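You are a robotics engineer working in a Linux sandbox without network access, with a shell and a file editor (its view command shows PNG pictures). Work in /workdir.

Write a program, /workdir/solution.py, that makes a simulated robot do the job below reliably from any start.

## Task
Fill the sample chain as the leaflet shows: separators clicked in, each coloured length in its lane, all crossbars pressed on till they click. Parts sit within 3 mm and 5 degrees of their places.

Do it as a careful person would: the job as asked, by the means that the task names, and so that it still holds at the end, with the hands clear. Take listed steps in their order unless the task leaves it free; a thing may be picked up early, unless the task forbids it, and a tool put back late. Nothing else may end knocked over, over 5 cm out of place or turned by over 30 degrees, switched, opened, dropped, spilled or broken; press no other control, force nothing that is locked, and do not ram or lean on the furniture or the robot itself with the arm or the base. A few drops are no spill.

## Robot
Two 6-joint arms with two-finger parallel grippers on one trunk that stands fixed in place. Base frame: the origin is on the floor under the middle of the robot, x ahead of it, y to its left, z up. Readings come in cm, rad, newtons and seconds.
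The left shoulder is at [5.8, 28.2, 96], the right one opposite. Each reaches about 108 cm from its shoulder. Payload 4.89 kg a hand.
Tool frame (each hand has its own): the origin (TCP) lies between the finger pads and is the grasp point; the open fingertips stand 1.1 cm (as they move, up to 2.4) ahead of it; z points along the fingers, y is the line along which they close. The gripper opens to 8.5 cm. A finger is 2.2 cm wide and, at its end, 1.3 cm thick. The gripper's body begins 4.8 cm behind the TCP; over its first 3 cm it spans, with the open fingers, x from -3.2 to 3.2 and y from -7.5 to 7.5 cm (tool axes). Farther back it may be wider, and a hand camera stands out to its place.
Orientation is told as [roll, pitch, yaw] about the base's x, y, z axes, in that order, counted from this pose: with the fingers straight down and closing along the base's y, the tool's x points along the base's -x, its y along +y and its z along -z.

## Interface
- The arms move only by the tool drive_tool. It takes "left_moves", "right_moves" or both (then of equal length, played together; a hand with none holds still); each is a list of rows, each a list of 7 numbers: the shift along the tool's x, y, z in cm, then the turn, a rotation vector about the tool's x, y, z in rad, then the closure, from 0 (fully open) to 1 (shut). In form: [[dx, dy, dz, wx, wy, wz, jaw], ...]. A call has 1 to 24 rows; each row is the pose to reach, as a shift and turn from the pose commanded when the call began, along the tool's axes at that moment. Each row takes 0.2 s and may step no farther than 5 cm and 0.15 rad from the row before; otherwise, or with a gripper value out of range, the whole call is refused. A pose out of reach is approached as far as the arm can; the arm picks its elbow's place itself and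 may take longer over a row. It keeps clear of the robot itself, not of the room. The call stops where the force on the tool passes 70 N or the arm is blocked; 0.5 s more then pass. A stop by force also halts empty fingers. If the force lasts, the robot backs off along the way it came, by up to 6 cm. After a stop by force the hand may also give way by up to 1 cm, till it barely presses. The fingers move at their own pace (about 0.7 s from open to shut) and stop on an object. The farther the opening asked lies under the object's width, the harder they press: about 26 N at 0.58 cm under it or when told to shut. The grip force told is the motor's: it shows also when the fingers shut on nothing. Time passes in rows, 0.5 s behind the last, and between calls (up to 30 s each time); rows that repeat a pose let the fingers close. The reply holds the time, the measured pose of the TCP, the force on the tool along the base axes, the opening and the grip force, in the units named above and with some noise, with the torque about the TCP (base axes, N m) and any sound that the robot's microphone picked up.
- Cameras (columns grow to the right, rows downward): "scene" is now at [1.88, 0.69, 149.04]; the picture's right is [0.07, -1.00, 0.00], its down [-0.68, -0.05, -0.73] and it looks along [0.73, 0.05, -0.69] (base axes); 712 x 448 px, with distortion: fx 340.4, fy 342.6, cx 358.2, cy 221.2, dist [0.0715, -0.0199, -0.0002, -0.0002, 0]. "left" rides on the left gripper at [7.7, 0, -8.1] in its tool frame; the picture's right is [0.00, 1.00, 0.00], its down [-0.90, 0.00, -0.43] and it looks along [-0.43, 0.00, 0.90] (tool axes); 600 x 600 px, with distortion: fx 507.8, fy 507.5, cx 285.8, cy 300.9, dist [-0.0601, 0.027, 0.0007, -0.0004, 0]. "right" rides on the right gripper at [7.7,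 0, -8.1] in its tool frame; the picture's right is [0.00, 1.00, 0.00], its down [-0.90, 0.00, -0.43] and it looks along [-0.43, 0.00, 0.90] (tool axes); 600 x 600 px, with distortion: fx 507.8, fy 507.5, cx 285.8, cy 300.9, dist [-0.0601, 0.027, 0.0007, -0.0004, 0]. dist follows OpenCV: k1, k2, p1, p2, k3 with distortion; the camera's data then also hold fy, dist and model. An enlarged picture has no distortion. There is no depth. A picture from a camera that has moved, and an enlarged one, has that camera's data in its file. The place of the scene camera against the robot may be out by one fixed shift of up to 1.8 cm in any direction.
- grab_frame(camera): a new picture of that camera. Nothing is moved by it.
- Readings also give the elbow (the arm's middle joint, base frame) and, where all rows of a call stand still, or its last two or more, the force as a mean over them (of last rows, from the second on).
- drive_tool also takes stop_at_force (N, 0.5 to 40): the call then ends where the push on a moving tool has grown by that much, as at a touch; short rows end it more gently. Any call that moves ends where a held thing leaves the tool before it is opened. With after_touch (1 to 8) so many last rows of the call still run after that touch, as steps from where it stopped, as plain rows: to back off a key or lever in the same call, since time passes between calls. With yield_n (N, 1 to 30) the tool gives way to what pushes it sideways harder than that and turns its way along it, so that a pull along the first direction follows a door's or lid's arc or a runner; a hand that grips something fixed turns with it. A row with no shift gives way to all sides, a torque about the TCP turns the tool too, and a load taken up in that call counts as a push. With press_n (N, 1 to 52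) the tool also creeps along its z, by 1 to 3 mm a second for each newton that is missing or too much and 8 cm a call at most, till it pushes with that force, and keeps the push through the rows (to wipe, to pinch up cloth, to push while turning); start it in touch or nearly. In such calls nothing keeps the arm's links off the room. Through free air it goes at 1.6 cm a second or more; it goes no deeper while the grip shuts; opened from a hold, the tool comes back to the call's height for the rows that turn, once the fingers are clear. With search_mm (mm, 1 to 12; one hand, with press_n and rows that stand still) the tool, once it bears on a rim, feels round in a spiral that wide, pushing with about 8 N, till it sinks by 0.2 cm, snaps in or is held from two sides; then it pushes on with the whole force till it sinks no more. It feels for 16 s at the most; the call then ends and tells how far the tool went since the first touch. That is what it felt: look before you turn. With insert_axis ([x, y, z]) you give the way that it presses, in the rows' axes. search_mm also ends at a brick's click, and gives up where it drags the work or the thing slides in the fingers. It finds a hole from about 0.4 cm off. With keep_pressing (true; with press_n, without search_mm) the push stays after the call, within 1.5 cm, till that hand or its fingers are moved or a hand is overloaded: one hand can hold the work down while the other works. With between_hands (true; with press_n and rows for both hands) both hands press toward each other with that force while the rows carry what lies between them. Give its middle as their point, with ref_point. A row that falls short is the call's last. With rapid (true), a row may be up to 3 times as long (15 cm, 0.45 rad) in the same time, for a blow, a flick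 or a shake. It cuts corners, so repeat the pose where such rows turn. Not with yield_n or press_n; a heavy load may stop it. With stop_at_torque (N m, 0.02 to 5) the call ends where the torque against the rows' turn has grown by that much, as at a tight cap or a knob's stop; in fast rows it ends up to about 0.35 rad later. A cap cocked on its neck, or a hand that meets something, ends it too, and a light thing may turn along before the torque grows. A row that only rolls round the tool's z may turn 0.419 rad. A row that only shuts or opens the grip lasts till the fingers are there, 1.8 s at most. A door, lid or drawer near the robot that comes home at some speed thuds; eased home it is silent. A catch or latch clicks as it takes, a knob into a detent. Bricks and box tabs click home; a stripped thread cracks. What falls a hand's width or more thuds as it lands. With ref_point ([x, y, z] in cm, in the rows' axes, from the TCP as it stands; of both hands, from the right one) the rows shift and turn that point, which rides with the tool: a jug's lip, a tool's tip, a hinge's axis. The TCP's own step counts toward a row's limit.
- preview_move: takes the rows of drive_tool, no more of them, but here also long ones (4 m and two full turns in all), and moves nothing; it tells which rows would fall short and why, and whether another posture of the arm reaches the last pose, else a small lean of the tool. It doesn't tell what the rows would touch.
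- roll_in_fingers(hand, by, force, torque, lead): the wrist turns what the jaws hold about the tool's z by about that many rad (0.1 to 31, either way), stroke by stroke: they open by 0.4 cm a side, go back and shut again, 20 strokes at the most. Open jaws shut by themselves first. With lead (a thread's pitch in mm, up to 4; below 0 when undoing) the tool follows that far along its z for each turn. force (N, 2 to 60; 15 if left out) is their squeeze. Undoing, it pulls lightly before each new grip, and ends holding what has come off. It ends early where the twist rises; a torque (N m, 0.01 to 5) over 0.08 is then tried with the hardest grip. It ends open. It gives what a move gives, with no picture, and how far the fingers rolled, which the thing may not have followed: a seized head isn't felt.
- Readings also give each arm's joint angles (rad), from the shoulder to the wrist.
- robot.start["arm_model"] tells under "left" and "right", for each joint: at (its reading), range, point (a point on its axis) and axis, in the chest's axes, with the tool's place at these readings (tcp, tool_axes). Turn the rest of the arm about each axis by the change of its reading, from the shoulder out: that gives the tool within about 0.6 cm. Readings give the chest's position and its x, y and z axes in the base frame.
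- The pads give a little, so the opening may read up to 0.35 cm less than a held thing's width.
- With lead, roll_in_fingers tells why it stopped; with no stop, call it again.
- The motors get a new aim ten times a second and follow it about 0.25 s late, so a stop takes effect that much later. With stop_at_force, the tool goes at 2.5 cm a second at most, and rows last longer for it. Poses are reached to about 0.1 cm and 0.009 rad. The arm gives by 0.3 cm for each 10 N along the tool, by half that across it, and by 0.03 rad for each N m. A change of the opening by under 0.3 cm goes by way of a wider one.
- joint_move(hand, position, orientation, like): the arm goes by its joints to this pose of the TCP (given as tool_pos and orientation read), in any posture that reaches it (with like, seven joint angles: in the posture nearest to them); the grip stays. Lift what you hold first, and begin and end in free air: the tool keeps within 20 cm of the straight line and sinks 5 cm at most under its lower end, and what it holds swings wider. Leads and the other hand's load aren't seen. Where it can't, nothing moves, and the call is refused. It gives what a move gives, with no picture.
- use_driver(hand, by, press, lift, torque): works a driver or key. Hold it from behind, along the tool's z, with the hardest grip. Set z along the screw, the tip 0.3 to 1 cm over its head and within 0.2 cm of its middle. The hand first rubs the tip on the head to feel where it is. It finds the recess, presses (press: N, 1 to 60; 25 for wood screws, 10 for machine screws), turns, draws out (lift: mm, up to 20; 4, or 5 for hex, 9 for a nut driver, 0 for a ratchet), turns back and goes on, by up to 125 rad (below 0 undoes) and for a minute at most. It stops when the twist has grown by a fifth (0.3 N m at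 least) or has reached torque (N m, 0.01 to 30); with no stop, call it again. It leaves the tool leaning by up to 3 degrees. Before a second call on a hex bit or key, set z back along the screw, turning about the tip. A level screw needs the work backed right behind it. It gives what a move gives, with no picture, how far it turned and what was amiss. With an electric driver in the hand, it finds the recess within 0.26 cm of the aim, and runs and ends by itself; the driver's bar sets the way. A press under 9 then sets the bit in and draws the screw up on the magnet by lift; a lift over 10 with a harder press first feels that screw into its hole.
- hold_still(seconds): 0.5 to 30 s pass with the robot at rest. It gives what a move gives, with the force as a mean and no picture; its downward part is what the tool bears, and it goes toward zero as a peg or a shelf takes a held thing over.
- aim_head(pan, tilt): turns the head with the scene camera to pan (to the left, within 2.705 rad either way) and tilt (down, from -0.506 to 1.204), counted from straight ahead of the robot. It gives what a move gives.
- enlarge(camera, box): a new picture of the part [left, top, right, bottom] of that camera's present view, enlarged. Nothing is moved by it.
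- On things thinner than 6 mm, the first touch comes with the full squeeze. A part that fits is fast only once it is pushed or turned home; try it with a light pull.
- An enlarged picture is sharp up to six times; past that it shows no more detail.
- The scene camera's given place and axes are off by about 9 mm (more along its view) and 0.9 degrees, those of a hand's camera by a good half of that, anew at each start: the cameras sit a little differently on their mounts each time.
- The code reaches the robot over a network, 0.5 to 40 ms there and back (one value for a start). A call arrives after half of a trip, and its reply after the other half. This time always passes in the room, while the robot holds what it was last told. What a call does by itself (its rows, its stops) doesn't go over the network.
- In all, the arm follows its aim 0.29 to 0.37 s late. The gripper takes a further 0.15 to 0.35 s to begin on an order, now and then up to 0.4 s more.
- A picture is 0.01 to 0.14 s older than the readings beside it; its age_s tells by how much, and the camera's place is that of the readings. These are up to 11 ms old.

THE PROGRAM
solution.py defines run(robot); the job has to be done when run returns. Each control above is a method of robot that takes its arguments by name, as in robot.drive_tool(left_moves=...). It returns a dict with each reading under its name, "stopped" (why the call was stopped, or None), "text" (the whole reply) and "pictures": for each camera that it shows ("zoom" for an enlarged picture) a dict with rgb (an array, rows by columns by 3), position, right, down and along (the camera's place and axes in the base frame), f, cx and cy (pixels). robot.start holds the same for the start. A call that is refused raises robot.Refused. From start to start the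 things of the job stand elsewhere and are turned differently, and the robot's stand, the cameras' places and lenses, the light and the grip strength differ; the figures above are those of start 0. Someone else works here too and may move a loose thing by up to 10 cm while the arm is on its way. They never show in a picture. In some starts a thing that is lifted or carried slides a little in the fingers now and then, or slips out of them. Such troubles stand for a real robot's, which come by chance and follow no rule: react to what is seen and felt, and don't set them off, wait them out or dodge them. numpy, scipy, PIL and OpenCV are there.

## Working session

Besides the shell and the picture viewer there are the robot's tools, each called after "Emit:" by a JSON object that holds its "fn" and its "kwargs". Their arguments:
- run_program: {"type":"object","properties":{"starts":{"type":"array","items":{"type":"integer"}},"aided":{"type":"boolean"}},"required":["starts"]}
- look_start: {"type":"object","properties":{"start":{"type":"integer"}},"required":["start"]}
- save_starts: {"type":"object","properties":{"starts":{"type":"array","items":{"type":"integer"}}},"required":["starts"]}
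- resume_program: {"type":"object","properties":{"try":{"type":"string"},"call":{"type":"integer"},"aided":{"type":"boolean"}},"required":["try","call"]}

Start 0 reads:
time: 0.0
left_tool_pos: [58.37, 27.69, 106.36]
left_orientation: [0.0, 0.0, 0.0]
left_wrist_force: [-0.9, -0.5, 0.0]
left_wrist_torque: [-0.01, 0.02, -0.01]
left_grip_width: 8.51
left_grip_force: 0.0
left_joint angles: [0.017, 0.098, 0.0, 1.672, 1.77, 1.571, 0.017]
left_elbow: [10.3, 41.27, 138.54]
right_tool_pos: [54.25, -14.04, 109.58]
right_orientation: [0.002, 0.0, 0.0]
right_wrist_force: [0.2, 0.4, 0.9]
right_wrist_torque: [0.01, 0.0, 0.05]
right_grip_width: 8.5
right_grip_force: 0.1
right_joint angles: [0.283, 0.122, 0.0, 1.562, 1.684, 1.569, 0.283]
right_elbow: [10.72, -39.84, 138.48]
chest position: [0.0, -0.01, 96.01]
chest axes: [[1.0, -0.0002, 0.0], [0.0002, 1.0, 0.0], [0.0, 0.0, 1.0]]
head pan, tilt: [0.066, 0.756]
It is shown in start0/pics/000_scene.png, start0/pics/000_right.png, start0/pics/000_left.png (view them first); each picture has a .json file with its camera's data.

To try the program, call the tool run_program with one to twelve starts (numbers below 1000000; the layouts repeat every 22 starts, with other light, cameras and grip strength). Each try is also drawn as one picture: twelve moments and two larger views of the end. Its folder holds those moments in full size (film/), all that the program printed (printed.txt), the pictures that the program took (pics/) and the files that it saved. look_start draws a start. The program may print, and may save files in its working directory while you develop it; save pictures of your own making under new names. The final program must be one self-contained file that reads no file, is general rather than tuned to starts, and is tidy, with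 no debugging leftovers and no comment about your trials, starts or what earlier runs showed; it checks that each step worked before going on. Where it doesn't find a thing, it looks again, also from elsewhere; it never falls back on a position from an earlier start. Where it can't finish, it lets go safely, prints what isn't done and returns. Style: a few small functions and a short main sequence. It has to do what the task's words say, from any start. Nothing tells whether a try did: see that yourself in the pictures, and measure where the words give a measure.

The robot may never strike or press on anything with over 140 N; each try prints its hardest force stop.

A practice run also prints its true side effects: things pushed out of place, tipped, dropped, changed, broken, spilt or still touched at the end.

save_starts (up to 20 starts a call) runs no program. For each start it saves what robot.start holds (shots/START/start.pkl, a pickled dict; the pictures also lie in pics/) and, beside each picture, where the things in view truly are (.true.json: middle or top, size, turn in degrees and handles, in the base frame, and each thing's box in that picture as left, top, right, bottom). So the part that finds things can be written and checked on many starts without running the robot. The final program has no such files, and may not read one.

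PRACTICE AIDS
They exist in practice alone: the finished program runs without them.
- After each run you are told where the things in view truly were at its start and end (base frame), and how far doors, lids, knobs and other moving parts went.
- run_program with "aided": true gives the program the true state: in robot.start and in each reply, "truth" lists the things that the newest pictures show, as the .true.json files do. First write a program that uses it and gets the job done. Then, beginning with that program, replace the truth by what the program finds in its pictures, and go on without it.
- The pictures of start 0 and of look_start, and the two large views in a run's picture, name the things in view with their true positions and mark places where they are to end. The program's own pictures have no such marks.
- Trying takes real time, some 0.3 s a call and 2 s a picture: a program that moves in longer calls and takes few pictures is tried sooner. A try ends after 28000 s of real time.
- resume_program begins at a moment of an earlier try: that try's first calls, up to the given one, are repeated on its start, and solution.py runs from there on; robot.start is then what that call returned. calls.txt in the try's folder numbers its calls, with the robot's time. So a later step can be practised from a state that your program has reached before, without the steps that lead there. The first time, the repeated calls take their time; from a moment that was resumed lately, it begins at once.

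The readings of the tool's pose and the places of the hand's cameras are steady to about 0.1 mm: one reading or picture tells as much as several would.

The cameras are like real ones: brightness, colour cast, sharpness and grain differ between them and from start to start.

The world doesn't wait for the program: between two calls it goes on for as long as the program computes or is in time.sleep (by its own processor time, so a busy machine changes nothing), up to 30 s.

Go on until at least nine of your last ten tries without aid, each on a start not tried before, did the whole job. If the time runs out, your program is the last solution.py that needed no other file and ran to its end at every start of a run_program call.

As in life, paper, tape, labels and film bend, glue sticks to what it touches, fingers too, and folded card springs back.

```bash
cd /workdir; ls -laR . | head -60; cat start0/pics/*.json; nproc; free -g; python3 -V
```

```text
.:
total 16
drwxr-xr-x  4 agent agent 4096 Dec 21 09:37 .
drwxr-xr-x 22 root  root  4096 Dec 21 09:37 ..
drwxr-xr-x  2 agent agent 4096 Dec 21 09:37 pics
drwxr-xr-x  3 agent agent 4096 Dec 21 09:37 start0

./pics:
total 8
drwxr-xr-x 2 agent agent 4096 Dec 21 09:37 .
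drwxr-xr-x 4 agent agent 4096 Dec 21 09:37 ..

./start0:
total 12
drwxr-xr-x 3 agent agent 4096 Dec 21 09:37 .
drwxr-xr-x 4 agent agent 4096 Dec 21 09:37 ..
drwxr-xr-x 2 agent agent 4096 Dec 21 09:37 pics

./start0/pics:
total 1260
drwxr-xr-x 2 agent agent   4096 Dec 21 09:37 .
drwxr-xr-x 3 agent agent   4096 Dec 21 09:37 ..
-rw-r--r-- 1 agent agent    271 Jan  1  1970 000_left.json
-rw-r--r-- 1 agent agent 397340 Jan  1  1970 000_left.png
-rw-r--r-- 1 agent agent    273 Jan  1  1970 000_right.json
-rw-r--r-- 1 agent agent 418081 Jan  1  1970 000_right.png
-rw-r--r-- 1 agent agent    274 Jan  1  1970 000_scene.json
-rw-r--r-- 1 agent agent 443159 Jan  1  1970 000_scene.png
{"position": [50.74, 27.63, 114.65], "right": [-0.0002, 1.0, -0.0022], "down": [0.902, 0.0012, 0.4318], "along": [0.4318, -0.0019, -0.902], "f": 507.8, "cx": 285.8, "cy": 300.9, "fy": 507.5, "dist": [-0.0601, 0.027, 0.0007, -0.0004, 0], "model": "radial", "age_s": 0.096}{"position": [46.53, -13.99, 117.66], "right": [0.0006, 1.0, -0.0008], "down": [0.9017, -0.0001, 0.4323], "along": [0.4323, -0.001, -0.9017], "f": 507.8, "cx": 285.8, "cy": 300.9, "fy": 507.5, "dist": [-0.0601, 0.027, 0.0007, -0.0004, 0], "model": "radial", "age_s": 0.089}{"position": [1.88, 0.69, 149.04], "right": [0.0658, -0.9978, 0.0], "down": [-0.6842, -0.0451, -0.7279], "along": [0.7263, 0.0479, -0.6857], "f": 340.4, "cx": 358.2, "cy": 221.2, "fy": 342.6, "dist": [0.0715, -0.0199, -0.0002, -0.0002, 0], "model": "radial", "age_s": 0.076}2
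               total        used        free      shared  buff/cache   available
Mem:               3           0           3           0           0           3
Swap:              0           0           0
Python 3.13.15
```

View /workdir/start0/pics/000_scene.png

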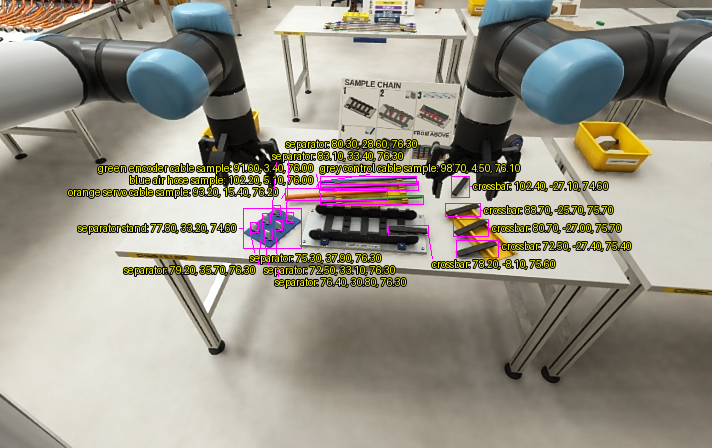

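View /workdir/start0/pics/000_right.png

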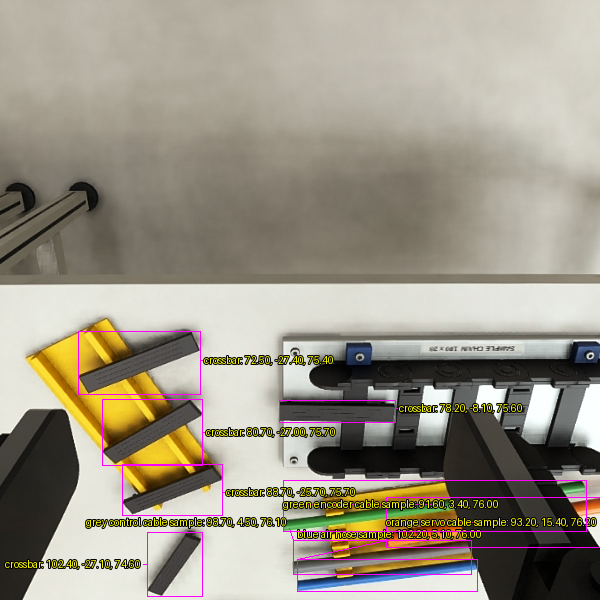

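View /workdir/start0/pics/000_left.png

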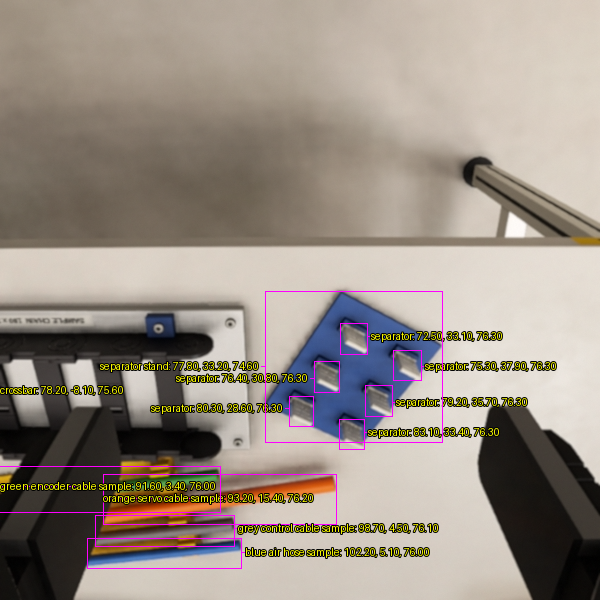

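Emit:
{"fn": "save_starts", "kwargs": {"starts": [0,1,2,3,4,5,6,7,8,9,10,11,12,13,14,15,16,17,18,19]}}

```text
shots/0: start.pkl, pics/000_scene.true.json, pics/000_right.true.json, pics/000_left.true.json
shots/1: start.pkl, pics/000_scene.true.json, pics/000_right.true.json, pics/000_left.true.json
shots/2: start.pkl, pics/000_scene.true.json, pics/000_right.true.json, pics/000_left.true.json
shots/3: start.pkl, pics/000_scene.true.json, pics/000_right.true.json, pics/000_left.true.json
shots/4: start.pkl, pics/000_scene.true.json, pics/000_right.true.json, pics/000_left.true.json
shots/5: start.pkl, pics/000_scene.true.json, pics/000_right.true.json, pics/000_left.true.json
shots/6: start.pkl, pics/000_scene.true.json, pics/000_right.true.json, pics/000_left.true.json
shots/7: start.pkl, pics/000_scene.true.json, pics/000_right.true.json, pics/000_left.true.json
shots/8: start.pkl, pics/000_scene.true.json, pics/000_right.true.json, pics/000_left.true.json
shots/9: start.pkl, pics/000_scene.true.json, pics/000_right.true.json, pics/000_left.true.json
shots/10: start.pkl, pics/000_scene.true.json, pics/000_right.true.json, pics/000_left.true.json
shots/11: start.pkl, pics/000_scene.true.json, pics/000_right.true.json, pics/000_left.true.json
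shots/12: start.pkl, pics/000_scene.true.json, pics/000_right.true.json, pics/000_left.true.json
shots/13: start.pkl, pics/000_scene.true.json, pics/000_right.true.json, pics/000_left.true.json
shots/14: start.pkl, pics/000_scene.true.json, pics/000_right.true.json, pics/000_left.true.json
shots/15: start.pkl, pics/000_scene.true.json, pics/000_right.true.json, pics/000_left.true.json
shots/16: start.pkl, pics/000_scene.true.json, pics/000_right.true.json, pics/000_left.true.json
shots/17: start.pkl, pics/000_scene.true.json, pics/000_right.true.json, pics/000_left.true.json
shots/18: start.pkl, pics/000_scene.true.json, pics/000_right.true.json, pics/000_left.true.json
shots/19: start.pkl, pics/000_scene.true.json, pics/000_right.true.json, pics/000_left.true.json
```

Emit:
{"fn": "look_start", "kwargs": {"start": 1}}

```text
time: 0.0
left_tool_pos: [62.7, 27.59, 108.84]
left_orientation: [0.0, 0.0, 0.0]
left_wrist_force: [-0.8, 0.0, 1.0]
left_wrist_torque: [-0.01, -0.01, -0.02]
left_grip_width: 8.52
left_grip_force: 0.1
left_joint angles: [0.017, 0.19, 0.0, 1.501, 1.691, 1.571, 0.017]
left_elbow: [13.89, 41.14, 137.89]
right_tool_pos: [66.05, -22.14, 100.47]
right_orientation: [0.0, 0.0, 0.0]
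right_wrist_force: [-1.1, 0.0, -0.1]
right_wrist_torque: [-0.02, 0.0, -0.01]
right_grip_width: 8.53
right_grip_force: 0.1
right_joint angles: [0.106, 0.344, 0.0, 1.522, 1.864, 1.571, 0.106]
right_elbow: [20.37, -39.72, 136.3]
chest position: [0.0, -0.0, 96.02]
chest axes: [[1.0, -0.0002, 0.0], [0.0002, 1.0, 0.0], [0.0, 0.0, 1.0]]
head pan, tilt: [-0.077, 0.752]
pictures: runs/002_start1/pics/000_scene.png, runs/002_start1/pics/000_right.png, runs/002_start1/pics/000_left.png
```

```bash
cd /workdir; ls -R shots/0 runs; python3 -c "
import pickle,json
s=pickle.load(open('shots/0/start.pkl','rb'))
for k,v in s.items():
    if k=='pictures':
        for c,p in v.items(): print(c,{a:(b if a!='rgb' else b.shape) for a,b in p.items()})
    else: print(k,repr(v))
"; for f in shots/0/pics/*.true.json; do echo $f; python3 -c "
import json,sys
d=json.load(open('$f'))
for t in (d if isinstance(d,list) else d.items()): print(t)
"; done
```

```text
runs:
002_start1

runs/002_start1:
pics

runs/002_start1/pics:
000_left.json
000_left.png
000_right.json
000_right.png
000_scene.json
000_scene.png

shots/0:
pics
start.pkl

shots/0/pics:
000_left.json
000_left.png
000_left.true.json
000_right.json
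000_right.png
000_right.true.json
000_scene.json
000_scene.png
000_scene.true.json
stopped None
text 'time: 0.0\nleft_tool_pos: [58.37, 27.69, 106.36]\nleft_orientation: [0.0, 0.0, 0.0]\nleft_wrist_force: [-0.9, -0.5, 0.0]\nleft_wrist_torque: [-0.01, 0.02, -0.01]\nleft_grip_width: 8.51\nleft_grip_force: 0.0\nleft_joint angles: [0.017, 0.098, 0.0, 1.672, 1.77, 1.571, 0.017]\nleft_elbow: [10.3, 41.27, 138.54]\nright_tool_pos: [54.25, -14.04, 109.58]\nright_orientation: [0.002, 0.0, 0.0]\nright_wrist_force: [0.2, 0.4, 0.9]\nright_wrist_torque: [0.01, 0.0, 0.05]\nright_grip_width: 8.5\nright_grip_force: 0.1\nright_joint angles: [0.283, 0.122, 0.0, 1.562, 1.684, 1.569, 0.283]\nright_elbow: [10.72, -39.84, 138.48]\nchest position: [0.0, -0.01, 96.01]\nchest axes: [[1.0, -0.0002, 0.0], [0.0002, 1.0, 0.0], [0.0, 0.0, 1.0]]\nhead pan, tilt: [0.066, 0.756]'
time 0.0
left_tool_pos [58.37, 27.69, 106.36]
left_orientation [0.0, 0.0, 0.0]
left_wrist_force [-0.9, -0.5, 0.0]
left_wrist_torque [-0.01, 0.02, -0.01]
left_grip_width 8.51
left_grip_force 0.0
left_joint angles [0.017, 0.098, 0.0, 1.672, 1.77, 1.571, 0.017]
left_elbow [10.3, 41.27, 138.54]
right_tool_pos [54.25, -14.04, 109.58]
right_orientation [0.002, 0.0, 0.0]
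right_wrist_force [0.2, 0.4, 0.9]
right_wrist_torque [0.01, 0.0, 0.05]
right_grip_width 8.5
right_grip_force 0.1
right_joint angles [0.283, 0.122, 0.0, 1.562, 1.684, 1.569, 0.283]
right_elbow [10.72, -39.84, 138.48]
chest position [0.0, -0.01, 96.01]
chest axes [[1.0, -0.0002, 0.0], [0.0002, 1.0, 0.0], [0.0, 0.0, 1.0]]
head pan, tilt [0.066, 0.756]
scene {'position': array([  1.88,   0.69, 149.04]), 'right': array([ 0.0658, -0.9978,  0.    ]), 'down': array([-0.6842, -0.0451, -0.7279]), 'along': array([ 0.7263,  0.0479, -0.6857]), 'f': 340.4, 'cx': 358.2, 'cy': 221.2, 'fy': 342.6, 'dist': array([ 0.0715, -0.0199, -0.0002, -0.0002,  0.    ]), 'model': 'radial', 'age_s': 0.076, 'rgb': (448, 712, 3)}
right {'position': array([ 46.53, -13.99, 117.66]), 'right': array([ 6.e-04,  1.e+00, -8.e-04]), 'down': array([ 9.017e-01, -1.000e-04,  4.323e-01]), 'along': array([ 0.4323, -0.001 , -0.9017]), 'f': 507.8, 'cx': 285.8, 'cy': 300.9, 'fy': 507.5, 'dist': array([-0.0601,  0.027 ,  0.0007, -0.0004,  0.    ]), 'model': 'radial', 'age_s': 0.089, 'rgb': (600, 600, 3)}
left {'position': array([ 50.74,  27.63, 114.65]), 'right': array([-2.0e-04,  1.0e+00, -2.2e-03]), 'down': array([0.902 , 0.0012, 0.4318]), 'along': array([ 0.4318, -0.0019, -0.902 ]), 'f': 507.8, 'cx': 285.8, 'cy': 300.9, 'fy': 507.5, 'dist': array([-0.0601,  0.027 ,  0.0007, -0.0004,  0.    ]), 'model': 'radial', 'age_s': 0.096, 'rgb': (600, 600, 3)}
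arm_model {'left': {'at': [0.01676, 0.09809, 0.0, 1.67115, 1.76959, 1.57045, 0.01676], 'range': [[-2.96706, 2.96706], [-1.65806, 1.95477], [0.0, 0.0], [0.03491, 2.86234], [-1.15192, 4.76475], [-2.96706, 2.96706], [-3.05433, 3.05433]], 'point': [[6.0, 42.0, 0.0], [5.77, 28.2, 0.0], [5.77, 28.2, 0.0], [10.15, 41.23, 42.3], [48.57, 40.59, 34.57], [48.36, 27.89, 34.57], [58.36, 27.72, 24.57]], 'axis': [[0.0, 0.0, -1.0], [0.0168, 0.9999, 0.0], [0.0, 0.0, 0.0], [0.0168, 0.9999, 0.0], [-0.0168, -0.9999, 0.0], [0.9999, -0.0168, 0.0003], [-0.0003, 0.0003, 1.0]], 'slides': [False, False, False, False, False, False, False], 'tcp': [58.37, 27.71, 10.37], 'tool_axes': [[-1.0, 0.0, -0.0003], [0.0, 1.0, -0.0003], [0.0003, -0.0003, -1.0]]}, 'right': {'at': [0.28222, 0.12182, 0.0, 1.56224, 1.68512, 1.56992, 0.28292], 'range': [[-2.96706, 2.96706], [-1.65806, 1.95477], [0.0, 0.0], [0.03491, 2.86234], [-1.15192, 4.76475], [-2.96706, 2.96706], [-3.05433, 3.05433]], 'point': [[6.0, -42.0, 0.0], [2.16, -28.75, 0.0], [2.16, -28.75, 0.0], [10.76, -39.89, 42.19], [48.17, -29.04, 37.76], [44.63, -16.84, 37.76], [54.25, -14.05, 27.77]], 'axis': [[0.0, 0.0, 1.0], [-0.2786, 0.9604, 0.0], [0.0, 0.0, 0.0], [-0.2786, 0.9604, 0.0], [0.2786, -0.9604, 0.0], [-0.9604, -0.2786, -0.0012], [0.0009, 0.0012, -1.0]], 'slides': [False, False, False, False, False, False, False], 'tcp': [54.26, -14.03, 13.57], 'tool_axes': [[-1.0, 0.0006, -0.0009], [0.0006, 1.0, 0.0012], [0.0009, 0.0012, -1.0]]}}
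shots/0/pics/000_left.true.json
('time_s', 0.0)
('things', [{'name': 'orange servo cable sample', 'centre': [93.2, 15.4, 76.2], 'size': [34.0, 1.6, 1.6], 'yaw': -79.0, 'tilt': 0, 'foot_top_z': [75.4, 77.0], 'box': [103, 474, 336, 524]}, {'name': 'blue air hose sample', 'centre': [102.2, 5.1, 76.0], 'size': [34.0, 1.2, 1.2], 'yaw': -81.0, 'tilt': 0, 'foot_top_z': [75.4, 76.6], 'box': [87, 538, 241, 568]}, {'name': 'grey control cable sample', 'centre': [98.7, 4.5, 76.1], 'size': [34.0, 1.4, 1.4], 'yaw': -81.0, 'tilt': 0, 'foot_top_z': [75.4, 76.8], 'box': [95, 515, 234, 546]}, {'name': 'green encoder cable sample', 'centre': [91.6, 3.4, 76.0], 'size': [34.0, 1.2, 1.2], 'yaw': -81.0, 'tilt': 0, 'foot_top_z': [75.4, 76.6], 'box': [-32, 466, 220, 512]}, {'name': 'separator', 'centre': [75.3, 37.9, 76.3], 'size': [2.2, 0.7, 3.2], 'yaw': -120.0, 'tilt': 0, 'foot_top_z': [74.7, 77.9], 'box': [393, 350, 421, 380]}, {'name': 'separator', 'centre': [72.5, 33.1, 76.3], 'size': [2.2, 0.7, 3.2], 'yaw': -120.0, 'tilt': 0, 'foot_top_z': [74.7, 77.9], 'box': [340, 323, 367, 354]}, {'name': 'separator', 'centre': [79.2, 35.7, 76.3], 'size': [2.2, 0.7, 3.2], 'yaw': -120.0, 'tilt': 0, 'foot_top_z': [74.7, 77.9], 'box': [365, 385, 392, 416]}, {'name': 'separator', 'centre': [76.4, 30.8, 76.3], 'size': [2.2, 0.7, 3.2], 'yaw': -120.0, 'tilt': 0, 'foot_top_z': [74.7, 77.9], 'box': [314, 361, 339, 392]}, {'name': 'separator', 'centre': [83.1, 33.4, 76.3], 'size': [2.2, 0.7, 3.2], 'yaw': -120.0, 'tilt': 0, 'foot_top_z': [74.7, 77.9], 'box': [339, 419, 364, 449]}, {'name': 'separator', 'centre': [80.3, 28.6, 76.3], 'size': [2.2, 0.7, 3.2], 'yaw': -120.0, 'tilt': 0, 'foot_top_z': [74.7, 77.9], 'box': [289, 396, 313, 426]}, {'name': 'crossbar', 'centre': [72.5, -27.4, 75.4], 'size': [2.0, 11.6, 1.3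], 'yaw': 19.0, 'tilt': 9, 'foot_top_z': [73.8, 77.0]}, {'name': 'crossbar', 'centre': [102.4, -27.1, 74.6], 'size': [2.0, 11.6, 1.3], 'yaw': -120.0, 'tilt': 0, 'foot_top_z': [74.0, 75.3]}, {'name': 'crossbar', 'centre': [80.7, -27.0, 75.7], 'size': [2.0, 11.6, 1.3], 'yaw': 33.0, 'tilt': 0, 'foot_top_z': [75.1, 76.4]}, {'name': 'crossbar', 'centre': [78.2, -8.1, 75.6], 'size': [2.0, 11.6, 1.3], 'yaw': -2.0, 'tilt': 0, 'foot_top_z': [75.0, 76.3], 'box': [-33, 378, -22, 399]}, {'name': 'crossbar', 'centre': [88.7, -25.7, 75.7], 'size': [2.0, 11.6, 1.3], 'yaw': 27.0, 'tilt': 0, 'foot_top_z': [75.1, 76.4]}, {'name': 'separator stand', 'centre': [77.8, 33.2, 74.6], 'size': [11.0, 14.0, 1.2], 'yaw': -120.0, 'tilt': 0, 'foot_top_z': [74.0, 75.2], 'box': [265, 291, 442, 442]}])
shots/0/pics/000_right.true.json
('time_s', 0.0)
('things', [{'name': 'orange servo cable sample', 'centre': [93.2, 15.4, 76.2], 'size': [34.0, 1.6, 1.6], 'yaw': -79.0, 'tilt': 0, 'foot_top_z': [75.4, 77.0], 'box': [386, 497, 603, 547]}, {'name': 'blue air hose sample', 'centre': [102.2, 5.1, 76.0], 'size': [34.0, 1.2, 1.2], 'yaw': -81.0, 'tilt': 0, 'foot_top_z': [75.4, 76.6], 'box': [297, 559, 477, 591]}, {'name': 'grey control cable sample', 'centre': [98.7, 4.5, 76.1], 'size': [34.0, 1.4, 1.4], 'yaw': -81.0, 'tilt': 0, 'foot_top_z': [75.4, 76.8], 'box': [293, 540, 471, 574]}, {'name': 'green encoder cable sample', 'centre': [91.6, 3.4, 76.0], 'size': [34.0, 1.2, 1.2], 'yaw': -81.0, 'tilt': 0, 'foot_top_z': [75.4, 76.6], 'box': [283, 480, 586, 531]}, {'name': 'separator', 'centre': [75.3, 37.9, 76.3], 'size': [2.2, 0.7, 3.2], 'yaw': -120.0, 'tilt': 0, 'foot_top_z': [74.7, 77.9]}, {'name': 'separator', 'centre': [72.5, 33.1, 76.3], 'size': [2.2, 0.7, 3.2], 'yaw': -120.0, 'tilt': 0, 'foot_top_z': [74.7, 77.9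]}, {'name': 'separator', 'centre': [79.2, 35.7, 76.3], 'size': [2.2, 0.7, 3.2], 'yaw': -120.0, 'tilt': 0, 'foot_top_z': [74.7, 77.9]}, {'name': 'separator', 'centre': [76.4, 30.8, 76.3], 'size': [2.2, 0.7, 3.2], 'yaw': -120.0, 'tilt': 0, 'foot_top_z': [74.7, 77.9]}, {'name': 'separator', 'centre': [83.1, 33.4, 76.3], 'size': [2.2, 0.7, 3.2], 'yaw': -120.0, 'tilt': 0, 'foot_top_z': [74.7, 77.9]}, {'name': 'separator', 'centre': [80.3, 28.6, 76.3], 'size': [2.2, 0.7, 3.2], 'yaw': -120.0, 'tilt': 0, 'foot_top_z': [74.7, 77.9]}, {'name': 'crossbar', 'centre': [72.5, -27.4, 75.4], 'size': [2.0, 11.6, 1.3], 'yaw': 19.0, 'tilt': 9, 'foot_top_z': [73.8, 77.0], 'box': [78, 331, 200, 394]}, {'name': 'crossbar', 'centre': [102.4, -27.1, 74.6], 'size': [2.0, 11.6, 1.3], 'yaw': -120.0, 'tilt': 0, 'foot_top_z': [74.0, 75.3], 'box': [147, 532, 202, 596]}, {'name': 'crossbar', 'centre': [80.7, -27.0, 75.7], 'size': [2.0, 11.6, 1.3], 'yaw': 33.0, 'tilt': 0, 'foot_top_z': [75.1, 76.4], 'box': [102, 399, 202, 465]}, {'name': 'crossbar', 'centre': [78.2, -8.1, 75.6], 'size': [2.0, 11.6, 1.3], 'yaw': -2.0, 'tilt': 0, 'foot_top_z': [75.0, 76.3], 'box': [279, 400, 395, 422]}, {'name': 'crossbar', 'centre': [88.7, -25.7, 75.7], 'size': [2.0, 11.6, 1.3], 'yaw': 27.0, 'tilt': 0, 'foot_top_z': [75.1, 76.4], 'box': [122, 464, 222, 515]}, {'name': 'separator stand', 'centre': [77.8, 33.2, 74.6], 'size': [11.0, 14.0, 1.2], 'yaw': -120.0, 'tilt': 0, 'foot_top_z': [74.0, 75.2]}])
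shots/0/pics/000_scene.true.json
('time_s', 0.0)
('things', [{'name': 'orange servo cable sample', 'centre': [93.2, 15.4, 76.2], 'size': [34.0, 1.6, 1.6], 'yaw': -79.0, 'tilt': 0, 'foot_top_z': [75.4, 77.0], 'box': [285, 188, 387, 200]}, {'name': 'blue air hose sample', 'centre': [102.2, 5.1, 76.0], 'size': [34.0, 1.2, 1.2], 'yaw': -81.0, 'tilt': 0, 'foot_top_z': [75.4, 76.6], 'box': [320, 176, 416, 184]}, {'name': 'grey control cable sample', 'centre': [98.7, 4.5, 76.1], 'size': [34.0, 1.4, 1.4], 'yaw': -81.0, 'tilt': 0, 'foot_top_z': [75.4, 76.8], 'box': [320, 181, 418, 190]}, {'name': 'green encoder cable sample', 'centre': [91.6, 3.4, 76.0], 'size': [34.0, 1.2, 1.2], 'yaw': -81.0, 'tilt': 0, 'foot_top_z': [75.4, 76.6], 'box': [320, 195, 423, 204]}, {'name': 'separator', 'centre': [75.3, 37.9, 76.3], 'size': [2.2, 0.7, 3.2], 'yaw': -120.0, 'tilt': 0, 'foot_top_z': [74.7, 77.9], 'box': [250, 222, 258, 232]}, {'name': 'separator', 'centre': [72.5, 33.1, 76.3], 'size': [2.2, 0.7, 3.2], 'yaw': -120.0, 'tilt': 0, 'foot_top_z': [74.7, 77.9], 'box': [264, 229, 272, 239]}, {'name': 'separator', 'centre': [79.2, 35.7, 76.3], 'size': [2.2, 0.7, 3.2], 'yaw': -120.0, 'tilt': 0, 'foot_top_z': [74.7, 77.9], 'box': [262, 213, 270, 223]}, {'name': 'separator', 'centre': [76.4, 30.8, 76.3], 'size': [2.2, 0.7, 3.2], 'yaw': -120.0, 'tilt': 0, 'foot_top_z': [74.7, 77.9], 'box': [275, 220, 282, 230]}, {'name': 'separator', 'centre': [83.1, 33.4, 76.3], 'size': [2.2, 0.7, 3.2], 'yaw': -120.0, 'tilt': 0, 'foot_top_z': [74.7, 77.9], 'box': [272, 205, 280, 215]}, {'name': 'separator', 'centre': [80.3, 28.6, 76.3], 'size': [2.2, 0.7, 3.2], 'yaw': -120.0, 'tilt': 0, 'foot_top_z': [74.7, 77.9], 'box': [286, 212, 293, 222]}, {'name': 'crossbar', 'centre': [72.5, -27.4, 75.4], 'size': [2.0, 11.6,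 1.3], 'yaw': 19.0, 'tilt': 9, 'foot_top_z': [73.8, 77.0], 'box': [456, 240, 498, 257]}, {'name': 'crossbar', 'centre': [102.4, -27.1, 74.6], 'size': [2.0, 11.6, 1.3], 'yaw': -120.0, 'tilt': 0, 'foot_top_z': [74.0, 75.3], 'box': [451, 176, 469, 197]}, {'name': 'crossbar', 'centre': [80.7, -27.0, 75.7], 'size': [2.0, 11.6, 1.3], 'yaw': 33.0, 'tilt': 0, 'foot_top_z': [75.1, 76.4], 'box': [453, 219, 488, 236]}, {'name': 'crossbar', 'centre': [78.2, -8.1, 75.6], 'size': [2.0, 11.6, 1.3], 'yaw': -2.0, 'tilt': 0, 'foot_top_z': [75.0, 76.3], 'box': [388, 225, 428, 235]}, {'name': 'crossbar', 'centre': [88.7, -25.7, 75.7], 'size': [2.0, 11.6, 1.3], 'yaw': 27.0, 'tilt': 0, 'foot_top_z': [75.1, 76.4], 'box': [445, 203, 480, 216]}, {'name': 'separator stand', 'centre': [77.8, 33.2, 74.6], 'size': [11.0, 14.0, 1.2], 'yaw': -120.0, 'tilt': 0, 'foot_top_z': [74.0, 75.2], 'box': [243, 208, 301, 248]}])
```

View /workdir/shots/0/pics/000_scene.png

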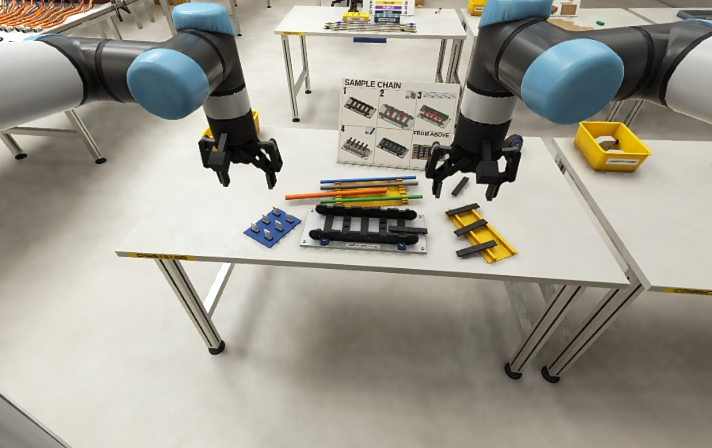

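View /workdir/runs/002_start1/pics/000_scene.png

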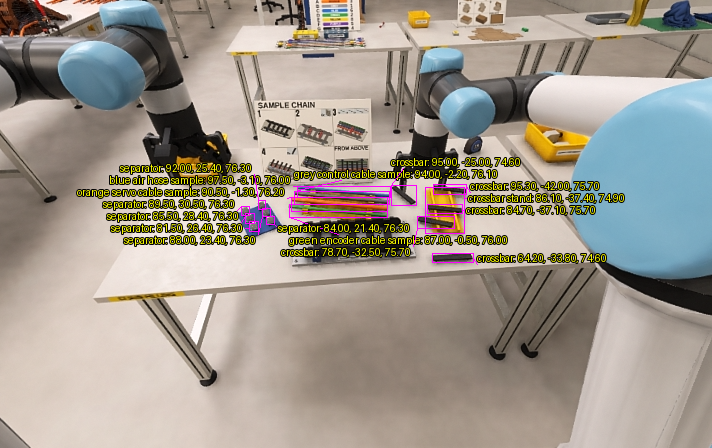

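```bash
cd /workdir; mkdir -p tmp; cat > tmp/mont.py <<'E'
from PIL import Image
import sys
for k in range(2):
    W=Image.new('RGB',(3*640,4*400))
    for i in range(10):
        im=Image.open(f'shots/{k*10+i}/pics/000_scene.png').crop((180,70,550,300)).resize((640,400),Image.LANCZOS)
        W.paste(im,((i%3)*640,(i//3)*400))
    W.save(f'tmp/m{k}.png')
E
python3 tmp/mont.py
cat > solution.py <<'E'
def run(robot):
    r=robot.enlarge(camera="scene", box=[330,70,470,175])
    print(r["text"]); print({k:v for k,v in r["pictures"]["zoom"].items() if k!="rgb"}, r["pictures"]["zoom"]["rgb"].shape)
    r=robot.enlarge(camera="scene", box=[290,170,440,270])
    r=robot.enlarge(camera="scene", box=[230,190,320,260])
    r=robot.enlarge(camera="scene", box=[430,170,540,270])
    r=robot.enlarge(camera="right", box=[270,320,600,600])
    print({k:v for k,v in r["pictures"]["zoom"].items() if k!="rgb"}, r["pictures"]["zoom"]["rgb"].shape)
    r=robot.enlarge(camera="left", box=[260,280,450,460])
    print(r.keys(), r["text"])
    r=robot.grab_frame(camera="left")
    print(r.keys(), r["text"])
    r=robot.drive_tool(left_moves=[[0,0,-1,0,0,0,0]])
    print(r.keys(), r["text"], r["pictures"].keys())
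E
```

```text
(no output)
```

Emit:
{"fn": "run_program", "kwargs": {"starts": [0], "aided": true}}

```text
start 0: the program ran to its end; ended at 1 s after 8 calls; force stops 0; side effects: none; picture: runs/003_start0/film.png
truly, at the start (base frame, cm): orange servo cable sample middle [93.2, 15.4, 76.2], turned -79.0 degrees; blue air hose sample middle [102.2, 5.1, 76.0], turned -81.0 degrees; grey control cable sample middle [98.7, 4.5, 76.1], turned -81.0 degrees; green encoder cable sample middle [91.6, 3.4, 76.0], turned -81.0 degrees; separator middle [75.3, 37.9, 76.3], turned -120.0 degrees; separator middle [72.5, 33.1, 76.3], turned -120.0 degrees; separator middle [79.2, 35.7, 76.3], turned -120.0 degrees; separator middle [76.4, 30.8, 76.3], turned -120.0 degrees; separator middle [83.1, 33.4, 76.3], turned -120.0 degrees; separator middle [80.3, 28.6, 76.3], turned -120.0 degrees; crossbar middle [72.5, -27.4, 75.4], turned 19.0 degrees; crossbar middle [102.4, -27.1, 74.6], turned -120.0 degrees; crossbar middle [80.7, -27.0, 75.7], turned 33.0 degrees; crossbar middle [78.2, -8.1, 75.6], turned -2.0 degrees; crossbar middle [88.7, -25.7, 75.7], turned 27.0 degrees; separator stand middle [77.8, 33.2, 74.6], turned -120.0 degrees
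truly, at the end (base frame, cm): orange servo cable sample middle [93.2, 15.4, 76.2], turned -79.0 degrees; blue air hose sample middle [102.2, 5.1, 76.0], turned -81.0 degrees; grey control cable sample middle [98.7, 4.5, 76.1], turned -81.0 degrees; green encoder cable sample middle [91.6, 3.4, 76.0], turned -81.0 degrees; separator middle [75.3, 37.9, 76.3], turned -120.0 degrees; separator middle [72.5, 33.1, 76.3], turned -120.0 degrees; separator middle [79.2, 35.7, 76.3], turned -120.0 degrees; separator middle [76.4, 30.8, 76.3], turned -120.0 degrees; separator middle [83.1, 33.4, 76.3], turned -120.0 degrees; separator middle [80.3, 28.6, 76.3], turned -120.0 degrees; crossbar middle [72.5, -27.4, 75.4], turned 19.0 degrees; crossbar middle [102.4, -27.1, 74.6], turned -120.0 degrees; crossbar middle [80.7, -27.0, 75.7], turned 33.0 degrees; crossbar middle [78.2, -8.1, 75.6], turned -2.0 degrees; crossbar middle [88.7, -25.7, 75.7], turned 27.0 degrees; separator stand middle [77.8, 33.2, 74.6], turned -120.0 degrees
4.37 times; it has an f, cx and cy of its own
{'position': array([  1.88,   0.69, 149.04]), 'right': array([ 0.066 , -0.9978,  0.    ]), 'down': array([-0.6842, -0.0452, -0.7279]), 'along': array([ 0.7263,  0.048 , -0.6857]), 'f': 1487.7, 'cx': 175.3, 'cy': 647.8, 'age_s': 0.103} (449, 712, 3)
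{'position': array([ 46.53, -13.97, 117.64]), 'right': array([ 4.e-04,  1.e+00, -7.e-04]), 'down': array([ 0.9018, -0.    ,  0.4321]), 'along': array([ 4.321e-01, -8.000e-04, -9.018e-01]), 'f': 895.9, 'cx': 28.1, 'cy': 25.8, 'age_s': 0.09} (600, 600, 3)
dict_keys(['stopped', 'text', '3.12 times; it has an f, cx and cy of its own', 'truth', 'pictures']) 3.12 times; it has an f, cx and cy of its own
dict_keys(['stopped', 'text', 'taken', 'truth', 'pictures']) taken
dict_keys(['stopped', 'text', 'time', 'left_tool_pos', 'left_orientation', 'left_wrist_force', 'left_wrist_torque', 'left_grip_width', 'left_grip_force', 'left_joint angles', 'left_elbow', 'right_tool_pos', 'right_orientation', 'right_wrist_force', 'right_wrist_torque', 'right_grip_width', 'right_grip_force', 'right_joint angles', 'right_elbow', "left joints allow a turn about the tool's z of", 'chest position', 'chest axes', 'head pan, tilt', 'truth', 'pictures']) time: 1.2
left_tool_pos: [58.37, 27.7, 107.38]
left_orientation: [0.0, -0.002, 0.0]
left_wrist_force: [0.4, -0.5, -0.1]
left_wrist_torque: [-0.02, 0.01, 0.02]
left_grip_width: 8.51
left_grip_force: 0.2
left_joint angles: [0.017, 0.093, 0.0, 1.651, 1.745, 1.571, 0.016]
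left_elbow: [10.06, 40.99, 138.2]
right_tool_pos: [54.25, -14.04, 109.58]
right_orientation: [0.002, -0.002, -0.002]
right_wrist_force: [0.2, -0.1, 0.3]
right_wrist_torque: [0.01, 0.01, -0.04]
right_grip_width: 8.5
right_grip_force: 0.1
right_joint angles: [0.283, 0.122, 0.0, 1.562, 1.686, 1.569, 0.283]
right_elbow: [10.72, -39.84, 138.48]
left joints allow a turn about the tool's z of: [2.967, -2.967]
chest position: [0.0, -0.01, 96.01]
chest axes: [[1.0, 0.0, 0.0], [0.0, 1.0, 0.0], [0.0, 0.0, 1.0]]
head pan, tilt: [0.066, 0.756] dict_keys([])
```

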